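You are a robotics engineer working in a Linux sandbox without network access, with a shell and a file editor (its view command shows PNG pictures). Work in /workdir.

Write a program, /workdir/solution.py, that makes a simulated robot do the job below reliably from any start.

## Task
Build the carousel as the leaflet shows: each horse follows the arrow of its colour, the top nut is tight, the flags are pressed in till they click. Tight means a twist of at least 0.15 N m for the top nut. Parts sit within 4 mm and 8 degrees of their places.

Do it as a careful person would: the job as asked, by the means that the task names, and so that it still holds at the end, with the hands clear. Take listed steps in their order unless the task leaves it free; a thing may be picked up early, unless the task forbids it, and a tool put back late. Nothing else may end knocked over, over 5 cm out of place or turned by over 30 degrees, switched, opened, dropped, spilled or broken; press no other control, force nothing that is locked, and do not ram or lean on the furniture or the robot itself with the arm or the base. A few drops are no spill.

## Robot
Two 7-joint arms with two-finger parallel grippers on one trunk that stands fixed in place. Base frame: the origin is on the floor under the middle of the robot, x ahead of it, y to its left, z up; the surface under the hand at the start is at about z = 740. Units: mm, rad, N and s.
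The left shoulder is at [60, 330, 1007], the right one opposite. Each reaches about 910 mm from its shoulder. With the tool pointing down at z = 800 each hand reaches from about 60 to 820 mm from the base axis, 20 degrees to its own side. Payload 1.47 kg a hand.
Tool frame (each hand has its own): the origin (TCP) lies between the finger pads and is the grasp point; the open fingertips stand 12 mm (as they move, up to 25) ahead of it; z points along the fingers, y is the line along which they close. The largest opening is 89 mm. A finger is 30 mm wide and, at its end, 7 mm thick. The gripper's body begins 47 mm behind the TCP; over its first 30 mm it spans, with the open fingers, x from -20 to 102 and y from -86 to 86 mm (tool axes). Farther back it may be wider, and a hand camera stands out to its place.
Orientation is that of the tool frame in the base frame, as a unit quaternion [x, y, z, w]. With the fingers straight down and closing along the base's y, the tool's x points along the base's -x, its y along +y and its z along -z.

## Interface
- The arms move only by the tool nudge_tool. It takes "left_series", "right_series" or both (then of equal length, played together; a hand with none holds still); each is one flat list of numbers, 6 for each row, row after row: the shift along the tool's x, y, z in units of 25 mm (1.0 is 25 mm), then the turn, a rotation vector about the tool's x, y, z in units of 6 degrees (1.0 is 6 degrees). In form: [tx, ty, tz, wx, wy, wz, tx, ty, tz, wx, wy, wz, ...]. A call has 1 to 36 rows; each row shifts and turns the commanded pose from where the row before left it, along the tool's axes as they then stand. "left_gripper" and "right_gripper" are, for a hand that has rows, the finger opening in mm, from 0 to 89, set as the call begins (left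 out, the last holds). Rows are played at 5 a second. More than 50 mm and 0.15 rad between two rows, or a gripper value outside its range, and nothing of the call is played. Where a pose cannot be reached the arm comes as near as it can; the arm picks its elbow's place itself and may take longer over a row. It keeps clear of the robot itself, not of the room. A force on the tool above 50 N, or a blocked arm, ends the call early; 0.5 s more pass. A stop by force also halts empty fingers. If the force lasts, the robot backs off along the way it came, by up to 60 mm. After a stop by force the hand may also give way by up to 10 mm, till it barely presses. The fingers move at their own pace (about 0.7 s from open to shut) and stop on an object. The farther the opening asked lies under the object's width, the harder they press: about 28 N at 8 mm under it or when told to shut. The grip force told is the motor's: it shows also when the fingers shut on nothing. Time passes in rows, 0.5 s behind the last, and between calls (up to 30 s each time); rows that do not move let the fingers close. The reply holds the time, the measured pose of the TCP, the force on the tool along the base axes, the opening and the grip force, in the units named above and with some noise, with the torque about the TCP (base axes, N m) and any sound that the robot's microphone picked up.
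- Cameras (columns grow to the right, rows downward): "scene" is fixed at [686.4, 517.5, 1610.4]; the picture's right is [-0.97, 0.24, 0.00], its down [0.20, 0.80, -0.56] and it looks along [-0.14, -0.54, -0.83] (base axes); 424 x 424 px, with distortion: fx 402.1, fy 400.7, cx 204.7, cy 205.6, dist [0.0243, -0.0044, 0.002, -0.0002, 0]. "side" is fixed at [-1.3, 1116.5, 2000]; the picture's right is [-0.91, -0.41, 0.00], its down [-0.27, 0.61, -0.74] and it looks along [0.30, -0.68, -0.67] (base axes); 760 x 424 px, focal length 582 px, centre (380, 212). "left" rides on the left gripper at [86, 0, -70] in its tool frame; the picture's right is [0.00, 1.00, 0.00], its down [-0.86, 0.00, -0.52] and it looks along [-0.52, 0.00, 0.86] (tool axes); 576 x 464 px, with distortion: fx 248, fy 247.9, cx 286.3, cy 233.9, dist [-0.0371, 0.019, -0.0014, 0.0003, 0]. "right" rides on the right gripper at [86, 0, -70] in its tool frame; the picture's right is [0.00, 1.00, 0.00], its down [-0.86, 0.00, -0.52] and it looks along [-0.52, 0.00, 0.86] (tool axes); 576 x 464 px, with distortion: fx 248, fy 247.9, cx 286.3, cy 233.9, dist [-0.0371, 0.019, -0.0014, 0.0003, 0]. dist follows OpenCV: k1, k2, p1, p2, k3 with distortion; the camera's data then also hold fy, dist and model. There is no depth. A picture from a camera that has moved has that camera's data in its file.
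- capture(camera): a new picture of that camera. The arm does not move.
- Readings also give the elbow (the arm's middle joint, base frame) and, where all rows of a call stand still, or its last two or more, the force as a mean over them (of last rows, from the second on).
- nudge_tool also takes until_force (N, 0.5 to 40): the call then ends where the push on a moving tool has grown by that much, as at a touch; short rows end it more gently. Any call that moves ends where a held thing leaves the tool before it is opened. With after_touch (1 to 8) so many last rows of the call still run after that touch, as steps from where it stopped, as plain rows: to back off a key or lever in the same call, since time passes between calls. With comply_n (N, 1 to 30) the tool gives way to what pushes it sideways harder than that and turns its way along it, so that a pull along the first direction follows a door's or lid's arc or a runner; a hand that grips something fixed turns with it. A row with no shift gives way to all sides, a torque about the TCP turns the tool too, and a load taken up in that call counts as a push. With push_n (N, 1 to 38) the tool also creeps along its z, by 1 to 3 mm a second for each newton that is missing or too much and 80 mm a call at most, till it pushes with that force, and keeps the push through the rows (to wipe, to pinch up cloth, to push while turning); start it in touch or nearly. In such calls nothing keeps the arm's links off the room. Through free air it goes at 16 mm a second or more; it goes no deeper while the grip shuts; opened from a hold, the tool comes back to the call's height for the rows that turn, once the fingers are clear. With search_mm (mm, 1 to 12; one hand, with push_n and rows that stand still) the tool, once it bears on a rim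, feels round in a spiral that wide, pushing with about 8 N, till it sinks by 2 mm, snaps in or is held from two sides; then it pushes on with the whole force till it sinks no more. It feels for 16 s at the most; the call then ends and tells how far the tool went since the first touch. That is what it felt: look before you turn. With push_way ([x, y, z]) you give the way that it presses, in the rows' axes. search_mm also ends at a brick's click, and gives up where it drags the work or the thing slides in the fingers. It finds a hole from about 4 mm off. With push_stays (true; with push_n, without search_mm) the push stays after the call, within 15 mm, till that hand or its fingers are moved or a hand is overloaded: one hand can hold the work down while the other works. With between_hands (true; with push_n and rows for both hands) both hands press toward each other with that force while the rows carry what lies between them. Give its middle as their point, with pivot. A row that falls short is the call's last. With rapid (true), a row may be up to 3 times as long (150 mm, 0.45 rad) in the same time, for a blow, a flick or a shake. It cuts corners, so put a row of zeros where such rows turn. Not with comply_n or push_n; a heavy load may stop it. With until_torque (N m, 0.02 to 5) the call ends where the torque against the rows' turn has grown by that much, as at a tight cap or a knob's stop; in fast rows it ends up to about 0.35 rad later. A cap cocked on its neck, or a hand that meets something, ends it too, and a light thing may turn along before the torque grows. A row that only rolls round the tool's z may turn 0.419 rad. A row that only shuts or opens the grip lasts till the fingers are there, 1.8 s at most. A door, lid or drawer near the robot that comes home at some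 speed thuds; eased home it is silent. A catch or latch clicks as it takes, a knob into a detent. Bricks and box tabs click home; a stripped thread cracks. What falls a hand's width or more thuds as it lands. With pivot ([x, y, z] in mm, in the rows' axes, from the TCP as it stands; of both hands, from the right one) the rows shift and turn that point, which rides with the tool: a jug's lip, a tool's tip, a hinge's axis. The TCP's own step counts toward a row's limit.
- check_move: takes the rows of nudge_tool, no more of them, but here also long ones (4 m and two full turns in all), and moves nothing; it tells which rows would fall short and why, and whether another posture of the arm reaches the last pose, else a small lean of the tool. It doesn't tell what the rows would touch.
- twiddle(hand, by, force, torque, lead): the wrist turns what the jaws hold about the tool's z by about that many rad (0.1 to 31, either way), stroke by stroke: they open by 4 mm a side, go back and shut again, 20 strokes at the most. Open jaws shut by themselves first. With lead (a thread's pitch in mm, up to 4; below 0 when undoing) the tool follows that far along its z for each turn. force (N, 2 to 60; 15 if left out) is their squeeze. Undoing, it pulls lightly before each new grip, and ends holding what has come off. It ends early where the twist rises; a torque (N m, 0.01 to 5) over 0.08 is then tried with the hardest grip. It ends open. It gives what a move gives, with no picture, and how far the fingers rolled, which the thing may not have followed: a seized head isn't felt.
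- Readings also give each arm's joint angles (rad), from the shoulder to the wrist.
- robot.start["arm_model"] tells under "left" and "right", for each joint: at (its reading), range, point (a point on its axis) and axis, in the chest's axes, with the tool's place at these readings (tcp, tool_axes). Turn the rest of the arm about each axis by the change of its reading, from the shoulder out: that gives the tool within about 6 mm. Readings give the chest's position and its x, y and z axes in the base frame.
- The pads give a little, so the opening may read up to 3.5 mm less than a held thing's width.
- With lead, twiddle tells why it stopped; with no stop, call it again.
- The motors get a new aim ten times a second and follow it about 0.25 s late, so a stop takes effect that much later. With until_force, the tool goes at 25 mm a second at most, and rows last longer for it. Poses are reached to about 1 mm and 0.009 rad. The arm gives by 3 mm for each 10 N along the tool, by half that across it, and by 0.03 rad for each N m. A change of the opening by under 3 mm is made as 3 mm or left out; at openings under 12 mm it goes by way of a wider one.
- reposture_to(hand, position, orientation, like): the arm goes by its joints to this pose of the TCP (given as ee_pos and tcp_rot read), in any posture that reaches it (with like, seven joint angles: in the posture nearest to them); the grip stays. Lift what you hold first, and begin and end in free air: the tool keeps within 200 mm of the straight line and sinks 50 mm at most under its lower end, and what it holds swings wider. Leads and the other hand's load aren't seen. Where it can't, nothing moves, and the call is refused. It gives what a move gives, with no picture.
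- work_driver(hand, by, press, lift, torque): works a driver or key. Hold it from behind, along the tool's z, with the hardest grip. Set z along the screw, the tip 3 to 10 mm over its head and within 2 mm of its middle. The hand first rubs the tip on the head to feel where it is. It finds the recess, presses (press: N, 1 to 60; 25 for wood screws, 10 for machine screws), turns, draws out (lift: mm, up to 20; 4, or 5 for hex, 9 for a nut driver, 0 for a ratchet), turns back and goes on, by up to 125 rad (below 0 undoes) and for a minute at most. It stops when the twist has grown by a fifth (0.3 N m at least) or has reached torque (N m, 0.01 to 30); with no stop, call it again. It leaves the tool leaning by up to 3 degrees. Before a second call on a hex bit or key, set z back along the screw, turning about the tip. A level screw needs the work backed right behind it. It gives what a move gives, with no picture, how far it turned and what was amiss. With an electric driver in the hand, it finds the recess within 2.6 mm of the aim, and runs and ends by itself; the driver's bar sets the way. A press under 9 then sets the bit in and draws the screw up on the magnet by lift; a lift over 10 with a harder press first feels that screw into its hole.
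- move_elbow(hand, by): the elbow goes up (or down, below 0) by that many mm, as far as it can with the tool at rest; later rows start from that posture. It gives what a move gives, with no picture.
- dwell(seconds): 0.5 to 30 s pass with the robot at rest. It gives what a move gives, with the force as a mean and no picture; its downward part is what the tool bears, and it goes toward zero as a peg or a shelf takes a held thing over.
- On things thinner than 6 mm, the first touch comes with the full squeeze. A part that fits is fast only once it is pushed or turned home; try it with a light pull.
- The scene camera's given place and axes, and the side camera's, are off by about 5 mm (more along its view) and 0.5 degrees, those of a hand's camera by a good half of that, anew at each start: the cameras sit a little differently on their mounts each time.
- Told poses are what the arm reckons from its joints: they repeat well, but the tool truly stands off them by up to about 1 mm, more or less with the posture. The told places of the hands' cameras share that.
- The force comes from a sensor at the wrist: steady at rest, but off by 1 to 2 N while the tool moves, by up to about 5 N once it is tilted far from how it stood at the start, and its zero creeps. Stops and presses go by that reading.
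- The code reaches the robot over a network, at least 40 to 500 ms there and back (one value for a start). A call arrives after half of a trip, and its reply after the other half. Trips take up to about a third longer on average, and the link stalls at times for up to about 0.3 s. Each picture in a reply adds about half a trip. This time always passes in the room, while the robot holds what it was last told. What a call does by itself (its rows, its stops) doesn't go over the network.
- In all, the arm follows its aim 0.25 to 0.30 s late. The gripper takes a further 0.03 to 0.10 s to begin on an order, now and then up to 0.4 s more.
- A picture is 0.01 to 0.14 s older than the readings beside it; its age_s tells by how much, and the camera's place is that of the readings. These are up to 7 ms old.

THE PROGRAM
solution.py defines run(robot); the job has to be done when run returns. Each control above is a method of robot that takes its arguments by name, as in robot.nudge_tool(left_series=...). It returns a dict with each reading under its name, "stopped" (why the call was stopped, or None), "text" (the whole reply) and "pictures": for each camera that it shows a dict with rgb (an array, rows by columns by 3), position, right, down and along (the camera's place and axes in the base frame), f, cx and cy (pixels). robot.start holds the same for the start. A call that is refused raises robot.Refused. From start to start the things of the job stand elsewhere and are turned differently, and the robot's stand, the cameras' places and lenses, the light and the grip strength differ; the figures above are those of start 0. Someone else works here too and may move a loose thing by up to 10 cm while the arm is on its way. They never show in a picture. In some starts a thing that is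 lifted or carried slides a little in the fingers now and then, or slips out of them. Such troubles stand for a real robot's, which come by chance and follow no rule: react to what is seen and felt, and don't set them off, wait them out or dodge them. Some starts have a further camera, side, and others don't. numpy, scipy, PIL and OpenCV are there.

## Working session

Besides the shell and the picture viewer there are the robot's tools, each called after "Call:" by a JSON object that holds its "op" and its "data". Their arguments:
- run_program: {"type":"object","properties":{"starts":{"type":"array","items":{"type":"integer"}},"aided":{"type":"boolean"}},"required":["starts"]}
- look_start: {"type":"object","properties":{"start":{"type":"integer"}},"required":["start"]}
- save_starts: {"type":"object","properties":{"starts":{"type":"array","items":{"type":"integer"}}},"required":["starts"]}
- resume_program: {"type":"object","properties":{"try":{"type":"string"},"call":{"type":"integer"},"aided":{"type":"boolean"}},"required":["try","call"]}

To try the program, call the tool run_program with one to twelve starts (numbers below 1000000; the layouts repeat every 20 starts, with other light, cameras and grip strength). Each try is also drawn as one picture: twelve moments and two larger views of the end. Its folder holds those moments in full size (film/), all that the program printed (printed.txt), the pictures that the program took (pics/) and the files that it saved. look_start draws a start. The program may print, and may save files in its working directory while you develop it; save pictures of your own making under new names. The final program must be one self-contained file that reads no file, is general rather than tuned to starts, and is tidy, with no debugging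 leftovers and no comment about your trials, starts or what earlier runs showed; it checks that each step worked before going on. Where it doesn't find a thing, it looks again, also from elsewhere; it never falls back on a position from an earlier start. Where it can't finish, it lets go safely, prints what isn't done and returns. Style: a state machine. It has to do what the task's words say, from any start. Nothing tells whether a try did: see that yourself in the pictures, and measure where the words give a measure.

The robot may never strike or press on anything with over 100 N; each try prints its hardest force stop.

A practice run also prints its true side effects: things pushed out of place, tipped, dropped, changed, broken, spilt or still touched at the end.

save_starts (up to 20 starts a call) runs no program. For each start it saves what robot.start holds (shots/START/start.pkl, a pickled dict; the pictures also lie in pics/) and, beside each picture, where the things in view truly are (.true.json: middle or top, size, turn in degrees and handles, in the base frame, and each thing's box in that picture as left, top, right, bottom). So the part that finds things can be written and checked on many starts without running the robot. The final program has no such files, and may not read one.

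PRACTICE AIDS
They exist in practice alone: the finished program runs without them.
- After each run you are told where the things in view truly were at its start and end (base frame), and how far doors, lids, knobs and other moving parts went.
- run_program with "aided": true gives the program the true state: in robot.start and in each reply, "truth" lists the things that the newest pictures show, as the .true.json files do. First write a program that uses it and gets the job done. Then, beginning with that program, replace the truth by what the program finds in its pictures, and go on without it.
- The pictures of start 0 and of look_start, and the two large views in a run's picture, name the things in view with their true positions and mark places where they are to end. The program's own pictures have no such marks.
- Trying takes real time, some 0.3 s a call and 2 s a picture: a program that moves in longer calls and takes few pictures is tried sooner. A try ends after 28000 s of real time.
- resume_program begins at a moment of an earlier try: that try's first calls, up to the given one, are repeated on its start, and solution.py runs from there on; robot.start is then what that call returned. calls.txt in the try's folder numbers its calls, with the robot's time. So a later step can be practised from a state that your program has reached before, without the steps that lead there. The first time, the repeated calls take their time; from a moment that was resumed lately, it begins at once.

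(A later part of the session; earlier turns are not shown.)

```bash
cd /workdir && cat src/b_arm.py
```

```text
# ---------------------------------------------------------------- the arms

FINGERS, PALM = 24.7, 47.0
CRUISE, SPAN = 1000.0, 645.0


class Trouble(Exception):
    """Something that the job cannot go on from."""


def upright(position, facing):
    """The tool pointing straight down, with its camera toward that bearing."""
    return frame(position, facing) @ np.diag([1.0, -1.0, -1.0, 1.0])


class Link:
    """Calls the robot and keeps its newest readings."""

    def __init__(self, robot):
        self.robot, self.readings = robot, dict(robot.start)

    def call(self, control, **arguments):
        reply = getattr(self.robot, control)(**arguments)
        self.readings.update(reply)
        return reply


class Arm:
    """One arm with its gripper and camera. aim is the pose that it was last told."""

    def __init__(self, link, side):
        self.link, self.side, self.outward = link, side, 1 if side == "left" else -1
        start = link.robot.start
        model, chest = start["arm_model"][side], np.array(start["chest position"])
        self.zero, self.limits = np.array(model["at"]), np.array(model["range"])
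        self.pivots, self.axes = np.array(model["point"]) + chest, np.array(model["axis"])
        self.axes /= np.linalg.norm(self.axes, axis=1, keepdims=True)
        self.tool = frame(np.array(model["tcp"]) + chest)
        self.tool[:3, :3] = Rotation.from_matrix(np.array(model["tool_axes"]).T).as_matrix()
        self.wrist = np.sign(self.axes[6] @ self.tool[:3, 2])
        self.mount, self.cast, self.offset = np.zeros(6), np.zeros(2), np.zeros(3)
        self.aim = self.pose

    def reading(self, name):
        return np.array(self.link.readings[f"{self.side}_{name}"], float)

    @property
    def pose(self):
        pose = frame(self.reading("ee_pos") - self.offset)
        pose[:3, :3] = Rotation.from_quat(self.reading("tcp_rot")).as_matrix()
        return pose

    def look(self):
        picture = self.link.call("capture", camera=self.side)["pictures"][self.side]
        return View({**picture, "position": picture["position"] - self.offset}, self.mount, self.cast)

    def forward(self, joints):
        """The tool's pose and the elbow's place at these joint angles."""
        chain = np.eye(4)
        turns = Rotation.from_rotvec(self.axes * (joints - self.zero)[:, None]).as_matrix()
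        for index, (turn, pivot) in enumerate(zip(turns, self.pivots)):
            if index == 3:
                elbow = apply(chain, pivot)
            joint = frame(pivot - turn @ pivot)
            joint[:3, :3] = turn
            chain = chain @ joint
        return chain @ self.tool, elbow

    def posture(self, pose, near=None):
        """Joint angles that reach a pose with the elbow up and hardly swung aside, or None."""
        shoulder = self.pivots[0]
        heading = bearing(pose[:3, 3] - shoulder)
        aside = polar(1, heading + 90)

        def errors(joints):
            reached, elbow = self.forward(joints)
            turn = Rotation.from_matrix(reached[:3, :3] @ pose[:3, :3].T).as_rotvec()
            return np.r_[(reached - pose)[:3, 3] / 100, turn, (elbow - shoulder) @ aside / 20000]

        forearm = np.sign(pose[:3, 2] @ aside) * -2.0 if lean_of(pose) > 45 else 0.0
        found = []
        for roll in (-2.0, 2.0):
            seed = [np.radians(heading) * self.axes[0, 2], 0.3, 0, 1.9, forearm, 1.2, roll]
            result = least_squares(errors, seed, bounds=(self.limits + [0.15, -0.15]).T, max_nfev=80)
            if np.linalg.norm(result.fun[:6]) < 0.003 and result.x[5] > 0.3:
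                swing = abs(result.fun[6]) * 20000
                found.append((swing + (0 if near is None else 10 * abs(result.x[6] - near[6])), result.x))
        return min(found, key=lambda item: item[0])[1] if found else None

    def jump(self, pose, near=None):
        """Goes by the joints, through free air. Tells whether it could."""
        joints = self.posture(pose, near)
        if joints is None:
            return False
        try:
            self.link.call("reposture_to", hand=self.side, position=(pose[:3, 3] + self.offset).tolist(),
                           orientation=Rotation.from_matrix(pose[:3, :3]).as_quat().tolist(), like=joints.tolist())
        except self.link.robot.Refused:
            return False
        arrived = not self.link.readings["stopped"]
        self.aim = pose if arrived else self.pose
        return arrived

    def rows(self, poses, pace, spin):
        rows, last = [], self.aim
        for pose in poses:
            turn = Rotation.from_matrix(last[:3, :3].T @ pose[:3, :3]).as_rotvec(degrees=True)
            shift = (pose - last)[:3, 3]
            count = int(np.ceil(max(np.linalg.norm(shift) / pace, np.linalg.norm(turn) / spin, 1) - 1e-6))
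            for index in range(count):
                axes = (last @ turned(turn * index / count))[:3, :3]
                rows.append(np.r_[shift @ axes / 25, turn / 6] / count)
            last = pose
        return rows

    def move(self, *poses, pace=40.0, spin=8.0, opening=None, **options):
        """Goes straight through the poses, pace mm and spin degrees a row. Gives why it stopped, or None."""
        rows, self.aim = self.rows(poses, pace, spin), poses[-1]
        if opening is not None:
            options[f"{self.side}_gripper"] = float(opening)
        for first in range(0, len(rows), 36):
            series = {f"{self.side}_series": np.concatenate(rows[first:first + 36]).tolist()}
            reply = self.link.call("nudge_tool", **series, **options)
            stopped = reply["stopped"] or ("out of reach" if "out of reach" in reply["text"] else None)
            if stopped:
                break
        if stopped or np.linalg.norm((self.pose - self.aim)[:3, 3]) > 4:
            self.aim = self.pose
        return stopped

    def lift(self, height, **options):
        return self.move(shifted(self.aim, height * UP), **options)

    def grip(self, opening):
        self.move(self.aim, self.aim, opening=opening)
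        return float(self.reading("opening"))

    def settle(self, pose, point=(0, 0, 0), tries=2):
        """Goes to a pose and trims what the joints leave over at a point of the tool's frame."""
        self.move(pose, pace=20)
        for _ in range(tries):
            left = apply(pose, point) - apply(self.pose, point)
            if np.hypot(*left[:2]) < 0.4:
                break
            self.move(shifted(self.aim, 0.6 * left))

    def roll_room(self, way):
        """How many degrees the wrist can still roll about the tool's z, that way."""
        return np.degrees(self.limits[6, 1] - 0.2 - way * self.wrist * self.reading("joint angles")[6])

    def screw(self, angle, pitch=0.0, spin=22.0):
        """Rolls about the tool's z, following a thread of that pitch."""
        self.move(*[self.aim @ frame((0, 0, pitch * part / 360), part) for part in (angle / 2, angle)], spin=spin)

    def roll_to(self, pose):
        """The turn about the vertical that leads to a pose within the wrist's range."""
        joints = self.posture(pose, self.reading("joint angles"))
        short = wrap(yaw_of(pose) - yaw_of(self.aim))
        if joints is None:
            return short
        shoulder = self.pivots[0]
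        swing = wrap(bearing(pose[:3, 3] - shoulder) - bearing(self.aim[:3, 3] - shoulder))
        rough = swing - self.wrist * np.degrees(joints[6] - self.reading("joint angles")[6])
        return rough + wrap(short - rough)

    def sweep(self, pose, by=(), **options):
        """Goes to a pose by way of these points, rolling evenly as it goes."""
        corners = np.array([self.aim[:3, 3], *by, pose[:3, 3]])
        lengths = np.r_[0, np.cumsum(np.linalg.norm(np.diff(corners, axis=0), axis=1) + 1e-6)]
        roll = self.roll_to(pose)
        shares = np.linspace(0, 1, int(max(lengths[-1] / 32, abs(roll) / 7.5)) + 2)[1:]
        path = []
        for share in shares:
            point = [np.interp(share * lengths[-1], lengths, column) for column in corners.T]
            path.append(shifted(pose, point - pose[:3, 3], (share - 1) * roll * UP))
        return self.move(*path, **options)

    def above(self, pose):
        """The nearest pose at cruising height that the arm reaches."""
        out = pose[:2, 3] - self.pivots[0, :2]
        high = pose.copy()
        high[:3, 3] = np.r_[self.pivots[0, :2] + out * min(1, SPAN / np.linalg.norm(out)), CRUISE]
        return high

    def travel(self, pose, opening=None):
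        """With an empty hand: up, across by the joints, and down to the pose."""
        if self.aim[2, 3] < CRUISE - 45:
            self.move(self.above(self.aim))
        high = pose if pose[2, 3] >= CRUISE - 45 else self.above(pose)
        if not self.jump(high) and self.sweep(high):
            raise Trouble("a place is out of the arm's reach")
        if high is not pose:
            self.move(pose, opening=opening)

    def park(self):
        home = upright((400, 300 * self.outward, CRUISE), 90 * self.outward)
        if apart(self.aim, home) > 20:
            self.travel(home)
```

```bash
cd /workdir && cat src/c_job.py
```

```text
# ---------------------------------------------------------------- the job

State = Enum("State", "CALIBRATE NEXT SURVEY APPROACH GRASP CARRY AIM INSERT TIGHTEN RELEASE CHECK FINISH")

TIGHT = 0.23
PITCH = 1.25


class Step:
    """A part and its seat on the base.

    mouth is the height at which it first meets its mate, gap the height over that from which it is
    aimed, and facing the camera's bearing against the part's x (None if any will do)."""

    def __init__(self, part, seat, mouth=BASE.ROD, gap=12.0, facing=None):
        self.part, self.seat, self.mouth, self.gap, self.facing = part, seat, mouth, gap, facing
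        self.on_rod = facing is None
        self.picks = self.pushes = self.surveys = 0


def leaflet(arrows):
    """The steps in the leaflet's order, for these arrows by their angle on the base."""
    ring = (240, 300, 0, 60, 120, 180)
    steps = [Step(COLUMN, frame())]
    for angle in ring:
        colour, way = arrows[angle]
        seat = frame(polar(BASE.RING, angle, -BASE.SOCKET), angle + 90 * way)
        steps.append(Step(HORSES[colour], seat, mouth=0.0, gap=33.0, facing=-90 * way))
    canopy = COLUMN.height + DISC.THICK
    steps += [Step(DISC, frame(COLUMN.height * UP)), Step(ROOF, frame(canopy * UP)),
              Step(NUT, frame((canopy + ROOF.height) * UP))]
    for angle in ring:
        seat = frame(polar(DISC.RING, angle, canopy - FLAG.PEG), -90)
        steps.append(Step(FLAG, seat, mouth=canopy, gap=14.0, facing=0 if angle > 180 else 180))
    return steps


def spots(centre, reach, z, pitch):
    """Level grid points about a centre, listed block by block."""
    points = grid(reach, int(2 * reach / pitch) + 1) + np.r_[centre[:2], z]
    return points[np.argsort(points[:, :2] // 36 @ [100, 1], kind="stable")]


def sightings(view, part, z, pitch=3.0):
    """Where a view shows a part standing at that height, best first."""
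    ahead = view.eye + view.camera[:3, 2] * [120, 120, 0]
    points = spots(ahead, 260, z, pitch)
    points = points[view.faces(points + 0.5 * part.height * UP)]
    return search(view, part, points, part.least) if len(points) else []


class Job:
    def __init__(self, robot):
        self.link = Link(robot)
        self.arms = [Arm(self.link, side) for side in ("right", "left")]
        self.base, self.marker = None, (BASE, frame())
        self.steps, self.loose = None, {}
        self.found = self.grip = None

    def run(self, state=State.CALIBRATE):
        try:
            while state is not State.FINISH:
                state = getattr(self, state.name.lower())()
        except (Trouble, self.link.robot.Refused) as trouble:
            print("Stopped:", trouble)
            self.let_go()
        for arm in self.arms:
            arm.park()
        undone = ["the whole carousel"] if self.steps is None else [step.part.name for step in self.steps]
        print("Not done: " + ", ".join(undone) if undone else "The carousel is built.")

    # ------------------------------------------------------------ what the states share

    @property
    def step(self):
        return self.steps[0]

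    @property
    def board(self):
        return self.base[2, 3] - BASE.HEIGHT

    @property
    def held(self):
        return self.arm.pose @ self.grip

    def use(self, arm):
        for other in self.arms:
            if other is not arm:
                other.park()
        self.arm = arm

    def lookouts(self, attempt):
        """Poses from which the arm in use sees its half of the table; others at each attempt."""
        facing = (180, 240, 120, 0)[attempt % 4]
        for ahead, aside in ((520, 240), (650, 170)):
            middle = np.array([ahead, aside * self.arm.outward, 960])
            yield upright(middle + polar(25, facing), facing)

    def seat(self):
        """Where the part in hand belongs, in the nearest of the turns that are all the same."""
        seat = self.base @ self.step.seat
        off = yaw_of(self.held) - yaw_of(seat)
        period = self.step.part.period
        return seat @ frame(yaw=off - wrap(off, period) if period else off)

    def tool_for(self, height):
        """The tool's pose that holds the part over its seat, its end at that height over the platform."""
        return shifted(self.seat(), (height - self.step.seat[2, 3]) * UP) @ np.linalg.inv(self.grip)

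    def holding(self):
        return self.arm.reading("opening") > max(2.0, self.step.part.width - 4.0)

    def locate(self, view):
        """Measures the carousel's pose anew. Tells whether the view allowed it."""
        part, seat = self.marker
        expected = self.base @ seat
        doubt = (3, 3, 0, 0, 0, 2)
        pose, agreeing = fit(view, part.outline, expected, doubt)
        if agreeing < 70:
            guesses = [climb([view], part, expected, 12, 15)]
            guesses += search(view, part, spots(expected[:3, 3], 130, expected[2, 3], 5), part.least)[:1]
            for _, guess in guesses:
                other, count = fit(view, part.outline, guess, doubt)
                if count > agreeing + 10:
                    pose, agreeing = other, count
        if agreeing < 25:
            return False
        turn = wrap(yaw_of(pose) - yaw_of(expected), part.period)
        self.base = frame(pose[:3, 3], yaw_of(expected) + turn) @ np.linalg.inv(seat)
        return True

    def measure_grip(self, view):
        """Measures how the part lies in the fingers. Tells whether the view allowed it."""
        part, tool = self.step.part, self.arm.pose
        pinch = apply(tool, (0, 0, FINGERS - 8))
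        doubt = (1.5, 1.5, 0.3, 0.7, 0.7, 0.5) if part.slender else (1.5, 1.5, 0.7, 0.7, 0.7, 3 * bool(part.period))
        pose, agreeing = fit(view, part.outline, self.held, doubt, pivot=pinch)
        if agreeing >= 12:
            self.grip = np.linalg.inv(tool) @ pose
        return agreeing >= 12

    def sight(self, view, near):
        """The pose of the step's part at or about a place, or None."""
        part = self.step.part
        value, pose = climb([view], part, near, 10, 180)
        if value < part.least:
            others = search(view, part, spots(near[:3, 3], 120, near[2, 3], 3), part.least)
            others = [other for _, other in others if apart(other, self.base) > BASE.RADIUS]
            if not others:
                return None
            pose = others[0]
        doubt = (1, 1, 0, 0, 0, 5 * (part is not FLAG)) if part.slender else (2, 2, 1, 0, 0, 5 * bool(part.period))
        return fit(view, part.outline, pose, doubt)[0]

    def tool_at(self, pose):
        """The tool's pose for taking the step's part where it stands."""
        if self.step.on_rod:
            facing = -90 * self.arm.outward
            if self.step.part is COLUMN:
                facing += wrap(yaw_of(pose) + 7.5 - facing, 15)
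        else:
            facing = yaw_of(pose) + self.step.facing
        return upright(pose[:3, 3] + self.step.part.hold * UP, facing)

    def detour(self, start, end):
        """Points that lead round the carousel's rod instead of over it."""
        axis = self.base[:3, 3]
        radius, begin = max(apart(end, axis), BASE.RING), bearing(start - axis)
        turn = wrap(bearing(end - axis) - begin)
        free = np.degrees(np.arccos(min(1, radius / apart(start, axis))))
        return [np.r_[(axis + polar(radius, begin + np.sign(turn) * angle))[:2], end[2]]
                for angle in np.arange(free, abs(turn), 25)]

    def let_go(self):
        for arm in self.arms:
            if arm.reading("grip_force") > 5:
                arm.grip(min(89, arm.reading("opening") + 12))
                arm.move(arm.aim @ frame((0, 0, -50)))

    # ------------------------------------------------------------ the states

    def calibrate(self):
        """Each camera circles the base, to find its own seat, the base and the arrows."""
        for arm in self.arms:
            self.use(arm)
            rough = self.find_base() if self.base is None else self.base
            views, poses = [], []
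            for quarter, tilt in enumerate((15, -10, 0, -10)):
                facing = 180 + 90 * quarter * arm.outward
                place = np.r_[rough[:2, 3], 975] + polar(20 + 2 * tilt, facing) + polar(25, facing - 90) - (8, 0, 0)
                arm.travel(upright(place, facing) @ turned((0, -tilt, 0)))
                view = arm.look()
                value, pose = climb([view], BASE, rough, 15, 15)
                if value < BASE.least:
                    self.base = None
                    return State.CALIBRATE
                if not views:
                    arm.cast = view.cast_at(apply(pose, arc(66, 0, 0, 175, 10)))
                views.append(view)
                poses.append(fit(view, BASE.outline, pose, (5, 5, 5, 0, 0, 3))[0])
            arm.mount, pose, error = calibrate(views, poses)
            if error > 0.4:
                raise Trouble("the views of the base do not agree")
            if self.base is None:
                self.base = pose
            else:
                arm.offset = (pose - self.base)[:3, 3]
                arm.aim = shifted(arm.aim, -arm.offset)
        pink = [angle for angle in range(0, 360, 60) if BASE.arrow(views, pose, angle)[0] == "pink"]
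        front = min(pink, key=lambda angle: abs(wrap(yaw_of(pose) + angle)), default=0)
        self.base = self.base @ frame(yaw=front)
        self.steps = leaflet({angle: BASE.arrow(views, pose, angle + front) for angle in range(0, 360, 60)})
        return State.NEXT

    def find_base(self):
        for attempt in range(3):
            middle = upright((540, 60 * self.arm.outward, 985), 180)
            for pose in ([] if attempt else [middle]) + list(self.lookouts(attempt)):
                self.arm.travel(pose)
                seen = sightings(self.arm.look(), BASE, TABLE + 28, 6)
                if seen:
                    return seen[0][1]
        raise Trouble("the base is not to be seen")

    def next(self):
        if not self.steps:
            return State.FINISH
        return State.APPROACH if self.loose.get(self.step.part) else State.SURVEY

    def survey(self):
        """Looks the table over for the parts that are still to be fitted."""
        if self.step.surveys >= 4:
            raise Trouble(f"no {self.step.part.name} is to be found")
        views = []
        for arm in sorted(self.arms, key=lambda arm: arm is not self.arm):
            self.use(arm)
            for pose in self.lookouts(self.step.surveys):
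                arm.travel(pose)
                views.append(arm.look())
        self.step.surveys += 1
        wanted = [step.part for step in self.steps]
        taken, self.loose = [(BASE.RADIUS, self.base)], {}
        for part in (DISC, ROOF, COLUMN, HORSES["pink"], HORSES["teal"], NUT, HORSES["white"], FLAG):
            if part not in wanted:
                continue
            rated = []
            for view in views:
                for _, pose in sightings(view, part, self.board + part.rest):
                    if all(apart(pose, other) > 12 for _, other in rated):
                        middle = pose[:3, 3] + 0.5 * part.height * UP
                        seeing = [view] + [other for other in views if other is not view and other.faces(middle)
                                           and apart(other.eye, pose) < 260]
                        pose = climb(seeing, part, pose, 3, 180)[1]
                        rated.append((np.mean([score(other, part, pose) for other in seeing]), pose))
            self.loose[part] = []
            for value, pose in sorted(rated, key=lambda item: -item[0]):
                free = all(apart(pose, other) > radius + 0.5 * part.radius for radius, other in taken)
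                if free and value > 0.8 * part.least and len(self.loose[part]) < wanted.count(part):
                    self.loose[part].append(pose)
                    taken.append((part.radius, pose))
        return State.NEXT

    def approach(self):
        """Goes over the nearest of the step's parts and sights it from close by."""
        part = self.step.part
        self.loose[part].sort(key=lambda pose: apart(pose, self.base))
        pose = self.loose[part].pop(0)
        self.use(min(self.arms, key=lambda arm: apart(pose, arm.pivots[0])))
        clear = (part.height + FINGERS - part.hold + 18) * UP
        for _ in range(5):
            hover = shifted(self.tool_at(pose), clear)
            if apart(hover, self.arm.aim) > 30 or abs(wrap(yaw_of(hover) - yaw_of(self.arm.aim))) > 30:
                self.arm.travel(hover, opening=part.width + 14)
            else:
                self.arm.sweep(hover)
            pose = self.sight(self.arm.look(), pose)
            if pose is None:
                break
            tool = self.tool_at(pose)
            if apart(tool, hover) < 4 and abs(wrap(yaw_of(tool) - yaw_of(hover))) < 6:
                self.found = pose
                return State.GRASP
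        return State.NEXT

    def grasp(self):
        part, arm = self.step.part, self.arm
        self.step.picks += 1
        if self.step.picks > 5:
            raise Trouble(f"the {part.name} cannot be taken")
        hover, tool = arm.aim, self.tool_at(self.found)
        arm.sweep(shifted(tool, (hover - tool)[2, 3] * UP), opening=part.width + 14)
        pose = None if arm.move(tool, pace=5, until_force=6) else self.sight(arm.look(), self.found)
        if pose is not None and apart(pose, self.found) < 4:
            if apart(pose, arm.pose) > 0.8:
                arm.move(shifted(tool, (pose - self.found)[:3, 3]))
            if abs(arm.grip(0) - part.width) < 3.5 and self.holding():
                self.grip = np.linalg.inv(arm.pose) @ pose
                self.grip[1, 3] = 0
                if not self.step.on_rod:
                    self.grip[:3, :3] = upright((0, 0, 0), self.step.facing)[:3, :3].T
                arm.lift(32, pace=8)
                return State.CARRY
            arm.grip(part.width + 14)
        arm.move(shifted(arm.aim, (hover - arm.aim)[2, 3] * UP))
        self.loose[part].append(self.found)
        return State.APPROACH

    def carry(self):
        step, arm = self.step, self.arm
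        tallest = HORSES["pink"].height - BASE.HEIGHT + 17 if step.part is not FLAG else step.seat[2, 3] + FLAG.height + 10
        high = self.tool_for(max(tallest, step.mouth + step.gap))
        if step.on_rod:
            high = high @ frame((-35, 0, 0))
        arm.lift((high - arm.aim)[2, 3])
        way = [] if step.on_rod else self.detour(arm.aim[:3, 3], high[:3, 3])
        if self.holding() and arm.sweep(high, by=way) and self.holding():
            raise Trouble(f"the {step.part.name} cannot be brought to its place")
        if self.holding() and not step.on_rod:
            arm.move(self.tool_for(step.mouth + step.gap), pace=25, opening=0)
        if not self.holding():
            raise Trouble(f"the {step.part.name} slipped out")
        return State.AIM

    def aim(self):
        """Sights the part against its seat, till a new look changes nothing."""
        step, arm = self.step, self.arm
        for _ in range(4):
            view = arm.look()
            self.locate(view)
            self.measure_grip(view)
            target = self.tool_for(step.mouth + step.gap)
            if apart(target, arm.pose) < 1.5:
                break
            arm.move(target, pace=20)
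        return State.INSERT

    def insert(self):
        step, arm = self.step, self.arm
        step.pushes += 1
        if step.pushes > 8:
            raise Trouble(f"the {step.part.name} does not go in")
        end = step.seat[2, 3]
        if step.part is NUT:
            end = step.mouth - 5
        elif step.on_rod:
            end = max(end, BASE.ROD + 4 - PALM - step.part.hold + 2)
        above = self.tool_for(step.mouth + 3)
        if step.on_rod and step.pushes > 1:
            above = shifted(above, polar(0.9, 137 * step.pushes))
        arm.settle(above, self.grip[:3, 3])
        beyond = 0 if step.part is COLUMN else 3
        arm.move(shifted(arm.aim, (end - beyond - step.mouth - 3) * UP), pace=5 if step.on_rod else 3, until_force=3.5)
        short = (self.held - self.base)[2, 3] - end
        if not step.on_rod and (short > 2 or step.part is FLAG):
            arm.move(*[arm.aim] * 5, push_n=26 if step.part is FLAG else 10, search_mm=3)
            arm.aim = arm.pose
            short = (self.held - self.base)[2, 3] - end
        if short < 2:
            return State.TIGHTEN if step.part is NUT else State.RELEASE
        arm.lift(step.mouth + step.gap - end - short, pace=10)
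        return State.AIM

    def pin(self, arm):
        """Presses the platform's edge to the mat with the other hand's shut fingers. Gives the way back."""
        angle = yaw_of(self.base) + 60 * round((120 * arm.outward - yaw_of(self.base)) / 60)
        sideways = upright((0, 0, 0), angle + 180) @ turned((0, 72, 0))

        def corner_at(radius, height):
            return shifted(sideways, self.base[:3, 3] + polar(radius, angle, height) - apply(sideways, (-15, 0, FINGERS)))

        way = [corner_at(190, 130), corner_at(110, 10), corner_at(70.5, 10)]
        arm.grip(6)
        if not arm.jump(way[0]) or arm.move(way[1], pace=25) or arm.move(way[2], pace=5, until_force=4):
            raise Trouble("the other hand does not get to the base")
        arm.move(corner_at(70.5, -8), pace=2, until_force=3)
        arm.move(*[arm.aim] * 10, push_n=15, push_way=(-UP @ sideways[:3, :3]).tolist(), push_stays=True)
        return way[::-1]

    def tighten(self):
        """Runs the nut down in long strokes, then turns it in small steps till it is tight."""
        arm = self.arm
        helper = next(other for other in self.arms if other is not arm)
        way_back = self.pin(helper)
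        twist, centre = 0.0, arm.pose[:3, 3]
        arm.aim = arm.pose
        for _ in range(12):
            while arm.roll_room(1) > 6 and twist < TIGHT:
                turn = min(arm.roll_room(1), 20 if twist > 0.05 else 85)
                arm.screw(turn, PITCH, spin=5 if twist > 0.05 else 22)
                twist = arm.reading("moment")[2]
                centre[2] -= PITCH * turn / 360
            arm.grip(NUT.width + 14)
            if twist >= TIGHT:
                break
            arm.screw(-arm.roll_room(-1))
            arm.move(upright(centre, yaw_of(arm.aim)))
            arm.grip(0)
        helper.aim = helper.pose
        helper.move(*way_back, pace=20)
        helper.jump(upright((400, 300 * helper.outward, CRUISE), 90 * helper.outward))
        if twist < TIGHT:
            raise Trouble("the top nut does not get tight")
        return State.RELEASE

    def release(self):
        part, arm = self.step.part, self.arm
        self.found = self.seat()
        arm.grip(part.width + 11)
        arm.lift(part.height + FINGERS - part.hold + 25 + (60 if part is COLUMN else 0), pace=15)
        self.grip = None
        return State.CHECK

    def check(self):
        """Looks whether the part sits where it belongs."""
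        step, view = self.step, self.arm.look()
        self.locate(view)
        seat = self.base @ step.seat
        value, pose = climb([view], step.part, seat, 6, 12)
        if value < 0.8 * step.part.least or apart(pose, seat) > 4.5:
            raise Trouble(f"the {step.part.name} does not sit in its place")
        if step.part is DISC:
            pose, _ = fit(view, DISC.outline, pose, (1, 1, 1, 0, 0, 3))
            self.marker = DISC, np.linalg.inv(self.base) @ pose
        self.steps.pop(0)
        return State.NEXT


def run(robot):
    Job(robot).run()
```

```bash
cd /workdir && cat dev/mk.py dev/tail.py dev/ov.py dev/vt.py
```

```text
"""mk.py [final] | [run call] [--stop EXPR] [--extra file]"""
import sys,glob,pickle,base64
a=sys.argv[1:]; s=''.join(open(f).read() for f in sorted(glob.glob('/workdir/src/*.py')))
if a[:1]!=['final']:
    s+=open('/workdir/dev/tail.py').read()
    if a and not a[0].startswith('--'):
        d=glob.glob(f'/workdir/runs/{int(a[0]):03d}_*')[0]; st=pickle.load(open(d+'/states.pkl','rb')); n=int(a[1])
        s+=f'RESUME = ({n}, "{base64.b64encode(st[n]).decode()}")\n'; print(d)
    if '--stop' in a: s+=f'STOP = lambda name, job: {a[a.index("--stop")+1]}\n'
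    if '--extra' in a: s+=open(a[a.index('--extra')+1]).read()
open('/workdir/solution.py','w').write(s); compile(s,'s','exec'); print(len(s.split('\n')),'lines')


# ======== DEV TAIL
import pickle, io, base64, time, traceback
np.set_printoptions(precision=2, suppress=True, linewidth=220)
_LOG = open("log.txt", "w"); _N = [0]; _FITS = []
def log(*a): print(*a, file=_LOG, flush=True)
def P(p): return f"{p[:3,3]} y{yaw_of(p):.1f} l{np.degrees(p[:2,2])}"
_PARTS = {p.name: p for p in (BASE, COLUMN, DISC, ROOF, NUT, FLAG, *HORSES.values())}
_call = Link.call
def _logged(self, control, **k):
    try:
        r = _call(self, control, **k)
    except Exception as e:
        log("REFUSED", control, e); raise
    _N[0] += 1
    h = k.get("hand") or k.get("camera") or ("left" if "left_series" in k else "right")
    if control == "capture":
        log(f"#{_N[0]} PIC {h}")
        if "truth" in r and JOB[0].steps:
            j = JOB[0]; at = j.arm.pose[:3, 3]
            for t in r["truth"]:
                c = t.get("centre") or t.get("top")
                if apart(c, at) < 45 or t.get("tilt", 0) > 3: log("      T", t["name"], c, t.get("yaw"), t.get("tilt"))
    else:
        R = Rotation.from_quat(r[h + "_tcp_rot"]).as_matrix()
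        o = {a: b for a, b in k.items() if not a.endswith("series") and a not in ("hand", "position", "orientation", "like", "push_way")}
        x = [e for e in r["text"].split("\n") if "joints allow" not in e and not e.startswith(("left_", "right_", "chest", "time_s", "stops so", "stopped in", "truth"))]
        log(f"#{_N[0]} {r['time_s']} {control[:4]} {h[0]} n{len(k.get(h + '_series', [])) // 6}", o or "", r[h + "_ee_pos"], f"b{bearing(R[:, 0]):.1f}", np.degrees(-R[:2, 2]).round(1), "F", r[h + "_contact_force"], "Mz", r[h + "_moment"][2], "op", r[h + "_opening"],
            "q7", r[h + "_joint angles"][6], ("STOP " + r["stopped"][r["stopped"].find("):") + 3:][:60]) if r["stopped"] else "", x or "")
    return r
Link.call = _logged
_fit, _climb = fit, climb
def fit(view, outline, pose, doubt, prior=None, pivot=None):
    p, k = _fit(view, outline, pose, doubt, prior, pivot)
    name = outline.__self__.name
    log("   fit", name, k, P(p), "d", (p - pose)[:3, 3]); _FITS.append((_N[0], name, p, view.camera, k))
    return p, k
def climb(views, part, pose, reach, swing):
    v, p = _climb(views, part, pose, reach, swing)
    if traceback.extract_stack(limit=2)[0].name not in ("search", "survey"):
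        log("   climb", part.name, round(v, 2), P(p), "d", (p - pose)[:3, 3]); _FITS.append((_N[0], part.name, p, views[0].camera, -v))
    return v, p
class _Pk(pickle.Pickler):
    def persistent_id(s, o):
        if isinstance(o, Part): return "P" + o.name
        if isinstance(o, Link): return "L"
        if isinstance(o, Arm): return "A" + o.side
        if o is Step: return "S"
JOB = [None]; _STATES = {}
def _dump(job, name):
    f = io.BytesIO(); _Pk(f).dump((name, {k: v for k, v in job.__dict__.items() if k != "steps"}, [s.__dict__ for s in job.steps or []], [a.__dict__ for a in job.arms]))
    _STATES[_N[0]] = f.getvalue(); pickle.dump(_STATES, open("states.pkl", "wb")); pickle.dump(_FITS, open("fits.pkl", "wb"))
def _wrap(name):
    f = getattr(Job, name.lower())
    def g(self):
        _dump(self, name); log(f"== {name} after #{_N[0]}", self.step.part.name if self.steps else "", len(self.steps or []))
        if STOP and self.steps is not None and STOP(name, self): raise SystemExit
        r = f(self)
        if name == "SURVEY":
            for p, l in self.loose.items(): log("   ", p.name, [(round(q[0, 3]), round(q[1, 3]), round(yaw_of(q))) for q in l])
        if name == "CALIBRATE" and self.base is not None:
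            log("   ", P(self.base))
            for a in self.arms: log("    cast", a.side, a.cast, "mount", a.mount, "offset", a.offset)
        return r
    setattr(Job, name.lower(), g)
for _s in State:
    if hasattr(Job, _s.name.lower()): _wrap(_s.name)
RESUME = STOP = None
def run(robot):
    t = time.time()
    try:
        if RESUME is None:
            JOB[0] = job = Job(robot); job.run()
        else:
            _N[0] = RESUME[0]; link = Link(robot); arms = {s: Arm.__new__(Arm) for s in ("right", "left")}
            class U(pickle.Unpickler):
                def persistent_load(s, i): return _PARTS[i[1:]] if i[0] == "P" else link if i == "L" else arms[i[1:]]
            name, d, steps, ad = U(io.BytesIO(base64.b64decode(RESUME[1]))).load()
            JOB[0] = job = Job.__new__(Job); job.__dict__.update(d); job.steps = []
            for s in steps:
                job.steps.append(Step(s["part"], s["seat"])); job.steps[-1].__dict__.update(s)
            for a in ad: arms[a["side"]].__dict__.update(a)
            PATCH(job)
            job.run(State[name])
    except SystemExit:
        print("dev stop")
    finally:
        pickle.dump(_FITS, open("fits.pkl", "wb")); print("calls", _N[0], "real", round(time.time() - t), "sim", JOB[0].link.readings["time_s"])
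def PATCH(job): pass
"""ov.py run[_start] calls... [-b box] [-c cols] [-p part] [-m margin] : overlays of the last fits per picture"""
exec(open('/workdir/dev/vt.py').read())
a=sys.argv[1:]
def opt(k,d):
    if k in a: i=a.index(k); v=a[i+1]; del a[i:i+2]; return v
    return d
box=int(opt('-b',400)); cols=int(opt('-c',4)); only=opt('-p',''); pad=int(opt('-m',20))
ims=[]
for n in map(int,a[1:]):
    v,last=runview(a[0],n); last={k:p for k,p in last.items() if only in k}
    im=show(v,[(PARTS[k].outline,p) for k,p in last.items()],box=box,pad=pad) if last else cv2.resize(v.rgb.astype(np.uint8)[::-1,::-1,::-1],None,fx=box/576,fy=box/576)
    cv2.putText(im,str(n),(3,14),0,.5,(0,255,255)); ims.append(im)
sheet(ims,cols)
import sys,json,time,glob,re,os
exec(open('/workdir/src/a_vision.py').read())
np.set_printoptions(precision=2,suppress=True,linewidth=200)
def load(f):
    d=json.load(open(f.replace('.png','.json'))); d['rgb']=cv2.imread(f)[...,::-1].copy(); return d
def V(f,mount=np.zeros(6),cast=None):
    p=load(f); return View(p,np.array(mount),np.zeros(2) if cast is None else cast)
def show(v,items,scale=4,box=None,pad=20):
    allp=np.concatenate([v.project(apply(pose,c)) for o,pose in items for _,c in o(apply(np.linalg.inv(pose),v.eye))])
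    x0,y0=np.maximum(allp.min(0)-pad,0).astype(int); x1,y1=np.minimum(allp.max(0)+pad,[576,464]).astype(int)
    if box: 
        scale=box/max(x1-x0,y1-y0)
    im=cv2.resize(np.clip(v.rgb[y0:y1,x0:x1]*1.2,0,255).astype(np.uint8),None,fx=scale,fy=scale,interpolation=cv2.INTER_CUBIC)
    T=lambda p:tuple(np.round(((p-[x0,y0]+.5)*scale-.5)*8).astype(int))
    for o,pose in items:
        for _,c in o(apply(np.linalg.inv(pose),v.eye)):
            for p in v.project(apply(pose,c)): cv2.circle(im,T(p),8,(0,0,255),-1,cv2.LINE_AA,3)
        for p in matches(v,o,pose,1.5)[1]: cv2.circle(im,T(p),6,(0,255,0),-1,cv2.LINE_AA,3)
    return im[::-1,::-1,::-1].copy()
def sheet(ims,cols,out='/workdir/v/a.png'):
    H=max(i.shape[0] for i in ims);W=max(i.shape[1] for i in ims)
    ims=[cv2.copyMakeBorder(i,0,H-i.shape[0],0,W-i.shape[1],0) for i in ims]
    while len(ims)%cols: ims.append(ims[0]*0)
    cv2.imwrite(out,np.vstack([np.hstack(ims[r:r+cols]) for r in range(0,len(ims),cols)]))
def classes(v):
    C=dict(teal=(0,200,200),mat=(0,90,0),white=(255,255,255),pink=(255,120,200),red=(255,0,0),wood=(110,80,50),gold=(200,140,0),yellow=(55,115,0),dark=(0,0,140))
    return np.clip(sum(v.maps[k][...,None]*np.array(c) for k,c in C.items()),0,255).astype(np.uint8)[::-1,::-1,::-1].copy()
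def P(p): return f'{p[:3,3]} yaw {yaw_of(p):.1f} lean {np.degrees(p[:2,2])}'
CAM=np.eye(4); CAM[:3,:3]=np.array([[0,1,0],[-0.8564,0,-0.5163],[-0.5163,0,0.8564]]).T; CAM[:3,3]=[86,0,-70]
def tool(v): return v.told@np.linalg.inv(CAM)
def rundir(s):
    r=str(s).split('_'); return glob.glob(f'/workdir/runs/{int(r[0]):03d}_start{r[1] if r[1:] else "*"}')[0]
def picfile(d,n):
    caps=[int(l.split()[0][1:]) for l in open(d+'/log.txt') if ' PIC ' in l]
    fs=sorted((f for f in glob.glob(d+'/pics/*.png') if not os.path.basename(f).startswith('000')),key=lambda f:int(os.path.basename(f).split('_')[0]))
    return fs[len(fs)-len(caps)+caps.index(n)]
def runview(s,n):
    import pickle
    d=rundir(s); f=picfile(d,n); side='left' if 'left' in f else 'right'
    txt=open(d+'/log.txt').read(); m=re.search('cast '+side+r' \[(.*?)\]',txt)
    v=V(f,cast=np.array(m.group(1).split(),float) if m else None); last={}
    for k,name,p,cam,sc in pickle.load(open(d+'/fits.pkl','rb')):
        if k==n: last[name]=p; v.camera=cam; v.eye=cam[:3,3]
    return v,last
PARTS={p.name:p for p in (BASE,COLUMN,DISC,ROOF,NUT,FLAG,*HORSES.values())}
```

```bash
cd /workdir && ls runs/015_start3 && cat runs/015_start3/printed.txt | head -40 && sed -n 1,140p runs/015_start3/log.txt | cut -c1-230
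```

```text
calls.txt
film
film.png
fits.pkl
log.txt
pics
printed.txt
solution.py
states.pkl
The carousel is built.
calls 576 real 2098 sim 1014.0
== CALIBRATE after #0  0
#1 2.3 repo l n0  [399.5, 299.5, 999.5] b89.8 [0.1 0.1] F [-0.2, -0.2, -0.1] Mz 0.0 op 88.8 q7 1.649  
#2 4.4 repo r n0  [540.3, -59.1, 984.6] b179.9 [0.1 0.1] F [0.4, 0.2, -0.2] Mz 0.02 op 88.8 q7 -2.62  
#3 PIC right
#4 7.3 repo r n0  [532.4, 45.9, 975.8] b179.9 [-14.9   0.1] F [0.2, 0.1, 0.3] Mz 0.02 op 88.8 q7 -2.288  
#5 PIC right
   climb base 0.76 [589.44  21.24 768.  ] y2.0 l[0. 0.] d [-0.46  0.25  0.  ]
   fit base 236 [589.69  21.25 768.52] y0.1 l[ 0. -0.] d [0.24 0.01 0.52]
#6 10.5 repo r n0  [606.7, 21.5, 975.0] b89.9 [-0.2 -9.8] F [0.2, 0.1, 0.5] Mz 0.01 op 88.8 q7 -1.114  
#7 PIC right
   climb base 0.74 [597.85  27.23 768.  ] y3.0 l[0. 0.] d [7.96 6.24 0.  ]
   fit base 240 [597.94  27.52 771.67] y-0.0 l[-0. -0.] d [0.09 0.29 3.67]
#8 14.1 repo r n0  [602.2, -3.4, 975.4] b-0.1 [0.  0.2] F [0.2, -0.1, 0.2] Mz 0.01 op 88.8 q7 0.546  
#9 PIC right
   climb base 0.8 [604.14  20.44 768.  ] y1.2 l[0. 0.] d [14.24 -0.56  0.  ]
   fit base 242 [604.51  20.32 770.4 ] y-0.0 l[-0.  0.] d [ 0.38 -0.12  2.4 ]
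#10 17.8 repo r n0  [556.8, 21.1, 974.5] b-90.0 [-0. 10.] F [-0.1, 0.0, 0.4] Mz 0.0 op 88.8 q7 2.293  
#11 PIC right
   climb base 0.72 [597.44  13.99 768.  ] y-0.4 l[0. 0.] d [ 7.54 -7.    0.  ]
   fit base 222 [597.28  13.89 772.15] y-0.1 l[-0.  0.] d [-0.16 -0.11  4.15]
#12 20.9 repo r n0  [399.8, -300.7, 1000.3] b-90.0 [-0.   0.2] F [0.1, -0.4, 0.5] Mz 0.01 op 88.8 q7 1.653  
#13 26.6 repo l n0  [539.0, 45.9, 974.6] b180.0 [-14.8  -0.1] F [1.0, 0.3, -0.5] Mz -0.01 op 88.8 q7 -2.436  
#14 PIC left
   climb base 0.73 [600.94  22.03 767.97] y0.2 l[0. 0.] d [3.47 1.24 0.  ]
   fit base 234 [601.6   21.95 766.73] y0.0 l[-0. -0.] d [ 0.67 -0.09 -1.24]
#15 29.5 repo l n0  [564.9, 20.7, 974.7] b-89.9 [-0.2 10.1] F [0.2, -0.1, 0.1] Mz 0.0 op 88.8 q7 -1.152  
#16 PIC left
   climb base 0.63 [598.91  25.8  767.97] y0.6 l[0. 0.] d [1.44 5.   0.  ]
   fit base 225 [599.16  25.68 765.69] y0.0 l[-0.  0.] d [ 0.25 -0.12 -2.28]
#17 32.9 repo l n0  [609.8, -4.6, 974.8] b0.1 [-0.   0.2] F [-0.1, -0.1, -0.1] Mz 0.02 op 88.8 q7 0.548  
#18 PIC left
   climb base 0.71 [595.42  24.1  767.97] y-0.6 l[0. 0.] d [-2.04  3.31  0.  ]
   fit base 242 [595.04  24.6  765.86] y0.1 l[-0. -0.] d [-0.39  0.5  -2.11]
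#19 36.5 repo l n0  [614.4, 20.6, 974.8] b90.1 [  0. -10.] F [0.0, -0.2, 0.0] Mz -0.01 op 88.8 q7 2.203  
#20 PIC left
   climb base 0.63 [596.71  20.34 767.97] y0.6 l[0. 0.] d [-0.76 -0.46  0.  ]
   fit base 240 [596.62  20.82 765.35] y-0.0 l[-0. -0.] d [-0.09  0.48 -2.62]
    [597.47  20.8  767.97] y0.2 l[0. 0.]
    cast right [-0.04  0.03] mount [-0.89  3.45  5.84 -0.26  0.14 -0.21] offset [0. 0. 0.]
    cast left [-0.03  0.03] mount [ 1.06 -0.83 -3.96  0.04  0.03  0.07] offset [0.49 2.48 0.78]
== NEXT after #20 column 16
== SURVEY after #20 column 16
#21 43.9 repo l n0  [495.3, 242.8, 960.5] b179.9 [-0.1  0. ] F [0.0, -0.3, -0.1] Mz -0.01 op 88.8 q7 -2.911  
#22 PIC left
      T teal horse [483.0, 255.0, 800.0] -90.0 0
#23 45.9 repo l n0  [625.4, 172.3, 960.2] b179.9 [ 0.2 -0.1] F [-0.2, -0.2, 0.2] Mz 0.01 op 88.8 q7 -2.864  
#24 PIC left
      T flag peg [658.0, 175.0, 774.0] -90.0 0
#25 52.1 repo l n0  [400.8, 302.7, 1000.6] b90.0 [-0.1  0.1] F [0.1, -0.3, 0.3] Mz 0.01 op 88.8 q7 1.642  
#26 58.3 repo r n0  [494.7, -239.9, 959.7] b-179.8 [0.1 0. ] F [-0.2, -0.5, 0.2] Mz 0.01 op 88.8 q7 -2.915  
#27 PIC right
#28 60.5 repo r n0  [625.2, -169.7, 960.2] b-179.8 [-0.1  0.2] F [-0.1, -0.2, 0.1] Mz 0.0 op 88.8 q7 -2.859  
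#29 PIC right
      T canopy disc [663.0, -185.0, 772.0] -90.0 0
    canopy disc [(661, -184, 1)]
    roof [(503, -165, 0)]
    column [(578, -304, 0)]
    pink horse [(482, 176, -90), (482, 335, -90)]
    teal horse [(567, 176, -93), (481, 256, -95)]
    top nut [(489, -290, 0)]
    white horse [(568, 335, -90), (568, 256, -90)]
    flag [(657, 308, -92), (657, 350, -92), (657, 225, -93), (656, 266, -87), (655, 183, -82), (655, 141, -80)]
== NEXT after #29 column 16
== APPROACH after #29 column 16
#30 85.9 repo r n0  [578.0, -304.6, 1000.1] b82.5 [-0.2  0. ] F [-0.2, -0.1, 0.1] Mz 0.01 op 88.8 q7 -1.395  
#31 87.3 nudg r n4 {'right_gripper': 48.0} [578.3, -303.9, 880.0] b82.5 [-0.2  0. ] F [-0.2, -0.2, 0.2] Mz 0.01 op 48.4 q7 -1.398  
#32 PIC right
      T striped column [578.0, -305.0, 793.0] -90.0 0
   climb column 0.9 [ 576.95 -304.06  748.97] y0.0 l[0. 0.] d [-0.83  0.    0.  ]
   fit column 100 [ 577.24 -304.56  747.55] y1.0 l[-0. -0.] d [ 0.29 -0.5  -1.42]
== GRASP after #32 column 16
#33 88.8 nudg r n1 {'right_gripper': 48.0} [576.8, -304.2, 879.7] b83.5 [-0.2  0. ] F [-0.5, -0.1, 0.3] Mz 0.0 op 48.4 q7 -1.415  
#34 90.8 nudg r n7 {'until_force': 6} [577.4, -304.2, 847.2] b83.5 [-0.2  0. ] F [-0.4, -0.5, 0.0] Mz 0.0 op 48.4 q7 -1.417  
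#35 PIC right
      T striped column [578.0, -305.0, 793.0] -90.0 0
   climb column 0.93 [ 576.94 -305.24  747.55] y0.2 l[-0. -0.] d [-0.3  -0.68  0.  ]
   fit column 98 [ 577.43 -304.9   746.45] y1.1 l[-0.  0.] d [ 0.49  0.33 -1.1 ]
#36 92.4 nudg r n2 {'right_gripper': 0.0} [577.4, -304.2, 847.6] b83.5 [-0.2  0. ] F [-0.3, -0.2, 0.2] Mz 0.0 op 33.6 q7 -1.417  
#37 93.8 nudg r n4  [576.6, -304.3, 879.5] b83.5 [-0.2  0. ] F [-0.3, -0.3, -0.2] Mz 0.0 op 33.6 q7 -1.414  
== CARRY after #37 column 16
#38 95.3 nudg r n4  [576.8, -304.6, 1031.2] b83.5 [-0.2  0. ] F [-0.2, -0.2, -0.8] Mz 0.0 op 33.6 q7 -1.41  
#39 98.1 nudg r n10  [593.2, -13.9, 1031.6] b82.9 [-0.2  0. ] F [-0.1, -0.5, 0.4] Mz -0.01 op 33.6 q7 -0.867  
== AIM after #39 column 16
#40 PIC right
      T striped column [593.0, -14.0, 977.0] -90.0 0
   fit base 244 [597.3   20.9  767.97] y0.2 l[-0. -0.] d [-0.17  0.1  -0.  ]
   fit column 99 [592.75 -13.84 931.73] y0.1 l[-0.65 -0.11] d [-0.65  0.79  1.28]
#41 99.6 nudg r n2  [598.6, 20.3, 1030.4] b82.9 [0.7 0.1] F [-0.1, -0.5, 0.1] Mz 0.0 op 33.6 q7 -0.829  
#42 PIC right
      T striped column [598.0, 20.0, 976.0] -90.0 0
   fit base 227 [597.54  20.82 767.97] y0.2 l[-0.  0.] d [ 0.25 -0.08  0.  ]
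   fit column 105 [597.16  20.05 930.74] y0.1 l[ 0.13 -0.11] d [ 0.44 -0.12  0.19]
== INSERT after #42 column 16
#43 101.2 nudg r n1  [598.6, 21.3, 1022.6] b82.9 [0.6 0. ] F [-0.1, -0.2, 0.1] Mz 0.0 op 33.6 q7 -0.826  
#44 102.0 nudg r n1  [599.2, 20.8, 1021.5] b82.9 [0.6 0. ] F [0.1, -0.3, 0.4] Mz 0.0 op 33.6 q7 -0.827  
#45 108.4 nudg r n29 {'until_force': 3.5} [597.6, 20.4, 875.2] b82.9 [0.7 0.1] F [0.1, -0.1, 0.2] Mz 0.01 op 33.6 q7 -0.81  
== RELEASE after #45 column 16
#46 109.7 nudg r n2 {'right_gripper': 45.0} [597.8, 20.5, 876.3] b82.9 [0.7 0.1] F [0.1, -0.1, 0.1] Mz 0.01 op 44.8 q7 -0.81  
#47 111.7 nudg r n7  [597.7, 20.3, 973.2] b83.0 [0.7 0.1] F [-0.2, -0.2, -0.1] Mz 0.0 op 44.8 q7 -0.819  
== CHECK after #47 column 16
#48 PIC right
      T striped column [597.0, 20.0, 812.0] -88.0 0
   fit base 223 [597.49  20.84 767.97] y0.2 l[-0.  0.] d [-0.06  0.02  0.  ]
   climb column 0.76 [596.2   20.66 767.97] y1.7 l[0. 0.] d [-1.28 -0.18  0.  ]
== NEXT after #48 white horse 15
== APPROACH after #48 white horse 15
#49 115.8 repo r n0  [399.7, -300.0, 1000.1] b-90.1 [-0.2  0. ] F [-0.4, -0.3, 0.7] Mz 0.0 op 44.8 q7 1.648  
#50 122.0 repo l n0  [568.2, 258.1, 1000.9] b-179.9 [ 0.1 -0.1] F [-0.2, -0.2, 0.2] Mz 0.01 op 88.8 q7 -2.906  
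#51 123.4 nudg l n3 {'left_gripper': 20.0} [568.0, 258.0, 894.0] b180.0 [ 0.3 -0. ] F [-0.2, -0.2, 0.0] Mz 0.0 op 19.6 q7 -2.834  
#52 PIC left
      T white horse [568.0, 255.0, 800.0] -90.0 0
   climb white horse 0.74 [566.23 255.93 748.97] y-92.7 l[0. 0.] d [-1.5   0.24  0.  ]
   fit white horse 23 [566.55 255.74 748.97] y-90.1 l[0. 0.] d [ 0.32 -0.19  0.  ]
== GRASP after #52 white horse 15
#53 124.8 nudg l n1 {'left_gripper': 20.0} [567.1, 258.2, 894.7] b-179.9 [0.2 0. ] F [-0.1, -0.3, 0.2] Mz 0.0 op 19.6 q7 -2.836  
#54 127.1 nudg l n8 {'until_force': 6} [566.9, 257.8, 856.9] b-179.9 [0.2 0. ] F [-0.3, -0.3, 0.7] Mz 0.01 op 19.6 q7 -2.794  
#55 PIC left
      T white horse [568.0, 255.0, 800.0] -90.0 0
   climb white horse 0.68 [565.72 255.13 748.97] y-84.7 l[0. 0.] d [-0.83 -0.61  0.  ]
   fit white horse 23 [565.79 255.44 748.97] y-89.6 l[ 0. -0.] d [0.07 0.31 0.  ]
#56 128.8 nudg l n2 {'left_gripper': 0.0} [567.1, 257.5, 857.1] b180.0 [0.2 0.1] F [-0.1, -0.7, 0.4] Mz 0.02 op 6.0 q7 -2.796  
#57 130.2 nudg l n4  [567.2, 258.2, 888.8] b180.0 [ 0.2 -0. ] F [-0.1, -0.4, 0.1] Mz 0.01 op 6.0 q7 -2.831  
== CARRY after #57 white horse 15
#58 131.5 nudg l n3  [566.6, 258.2, 976.3] b180.0 [ 0.2 -0. ] F [-0.3, -0.2, 0.2] Mz 0.0 op 6.0 q7 -2.902  
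#59 134.5 nudg l n10  [571.5, -22.2, 975.7] b-119.7 [0.1 0.1] F [-0.2, 0.0, -0.2] Mz 0.01 op 6.0 q7 -1.293  
#60 135.8 nudg l n3 {'left_gripper': 0.0} [572.1, -22.0, 909.5] b-119.8 [0.1 0.1] F [-0.2, -0.3, 0.5] Mz 0.0 op 6.0 q7 -1.258  
== AIM after #60 white horse 15
#61 PIC left
      T white horse [572.0, -22.0, 852.0] -30.0 0
   fit base 198 [597.6   20.78 767.97] y-0.0 l[-0.  0.] d [ 0.11 -0.06 -0.  ]
   fit white horse 41 [571.38 -21.19 801.34] y-29.8 l[-0.57 -1.01] d [ 0.15  3.74 -0.02]
#62 137.0 nudg l n1  [573.0, -24.4, 909.6] b-120.2 [0.6 1.1] F [-0.1, -0.3, 0.2] Mz 0.01 op 6.0 q7 -1.276  
#63 PIC left
      T white horse [572.0, -25.0, 852.0] -30.0 1
   fit base 196 [597.63  20.66 767.97] y-0.1 l[-0. -0.] d [ 0.03 -0.11  0.  ]
   fit white horse 42 [571.41 -25.65 801.37] y-30.1 l[-0.5   0.16] d [-0.04 -0.09 -0.04]
== INSERT after #63 white horse 15
#64 138.4 nudg l n2  [573.2, -23.8, 879.6] b-120.3 [0.9 1.2] F [-0.1, -0.4, 0.3] Mz 0.0 op 6.0 q7 -1.269  
#65 140.7 nudg l n7 {'until_force': 3.5} [573.3, -24.2, 861.4] b-120.3 [0.9 1.2] F [0.1, -0.2, 0.7] Mz 0.01 op 6.0 q7 -1.262 STOP the force on the tool changed by as much as was asked; the c 
== RELEASE after #65 white horse 15
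```

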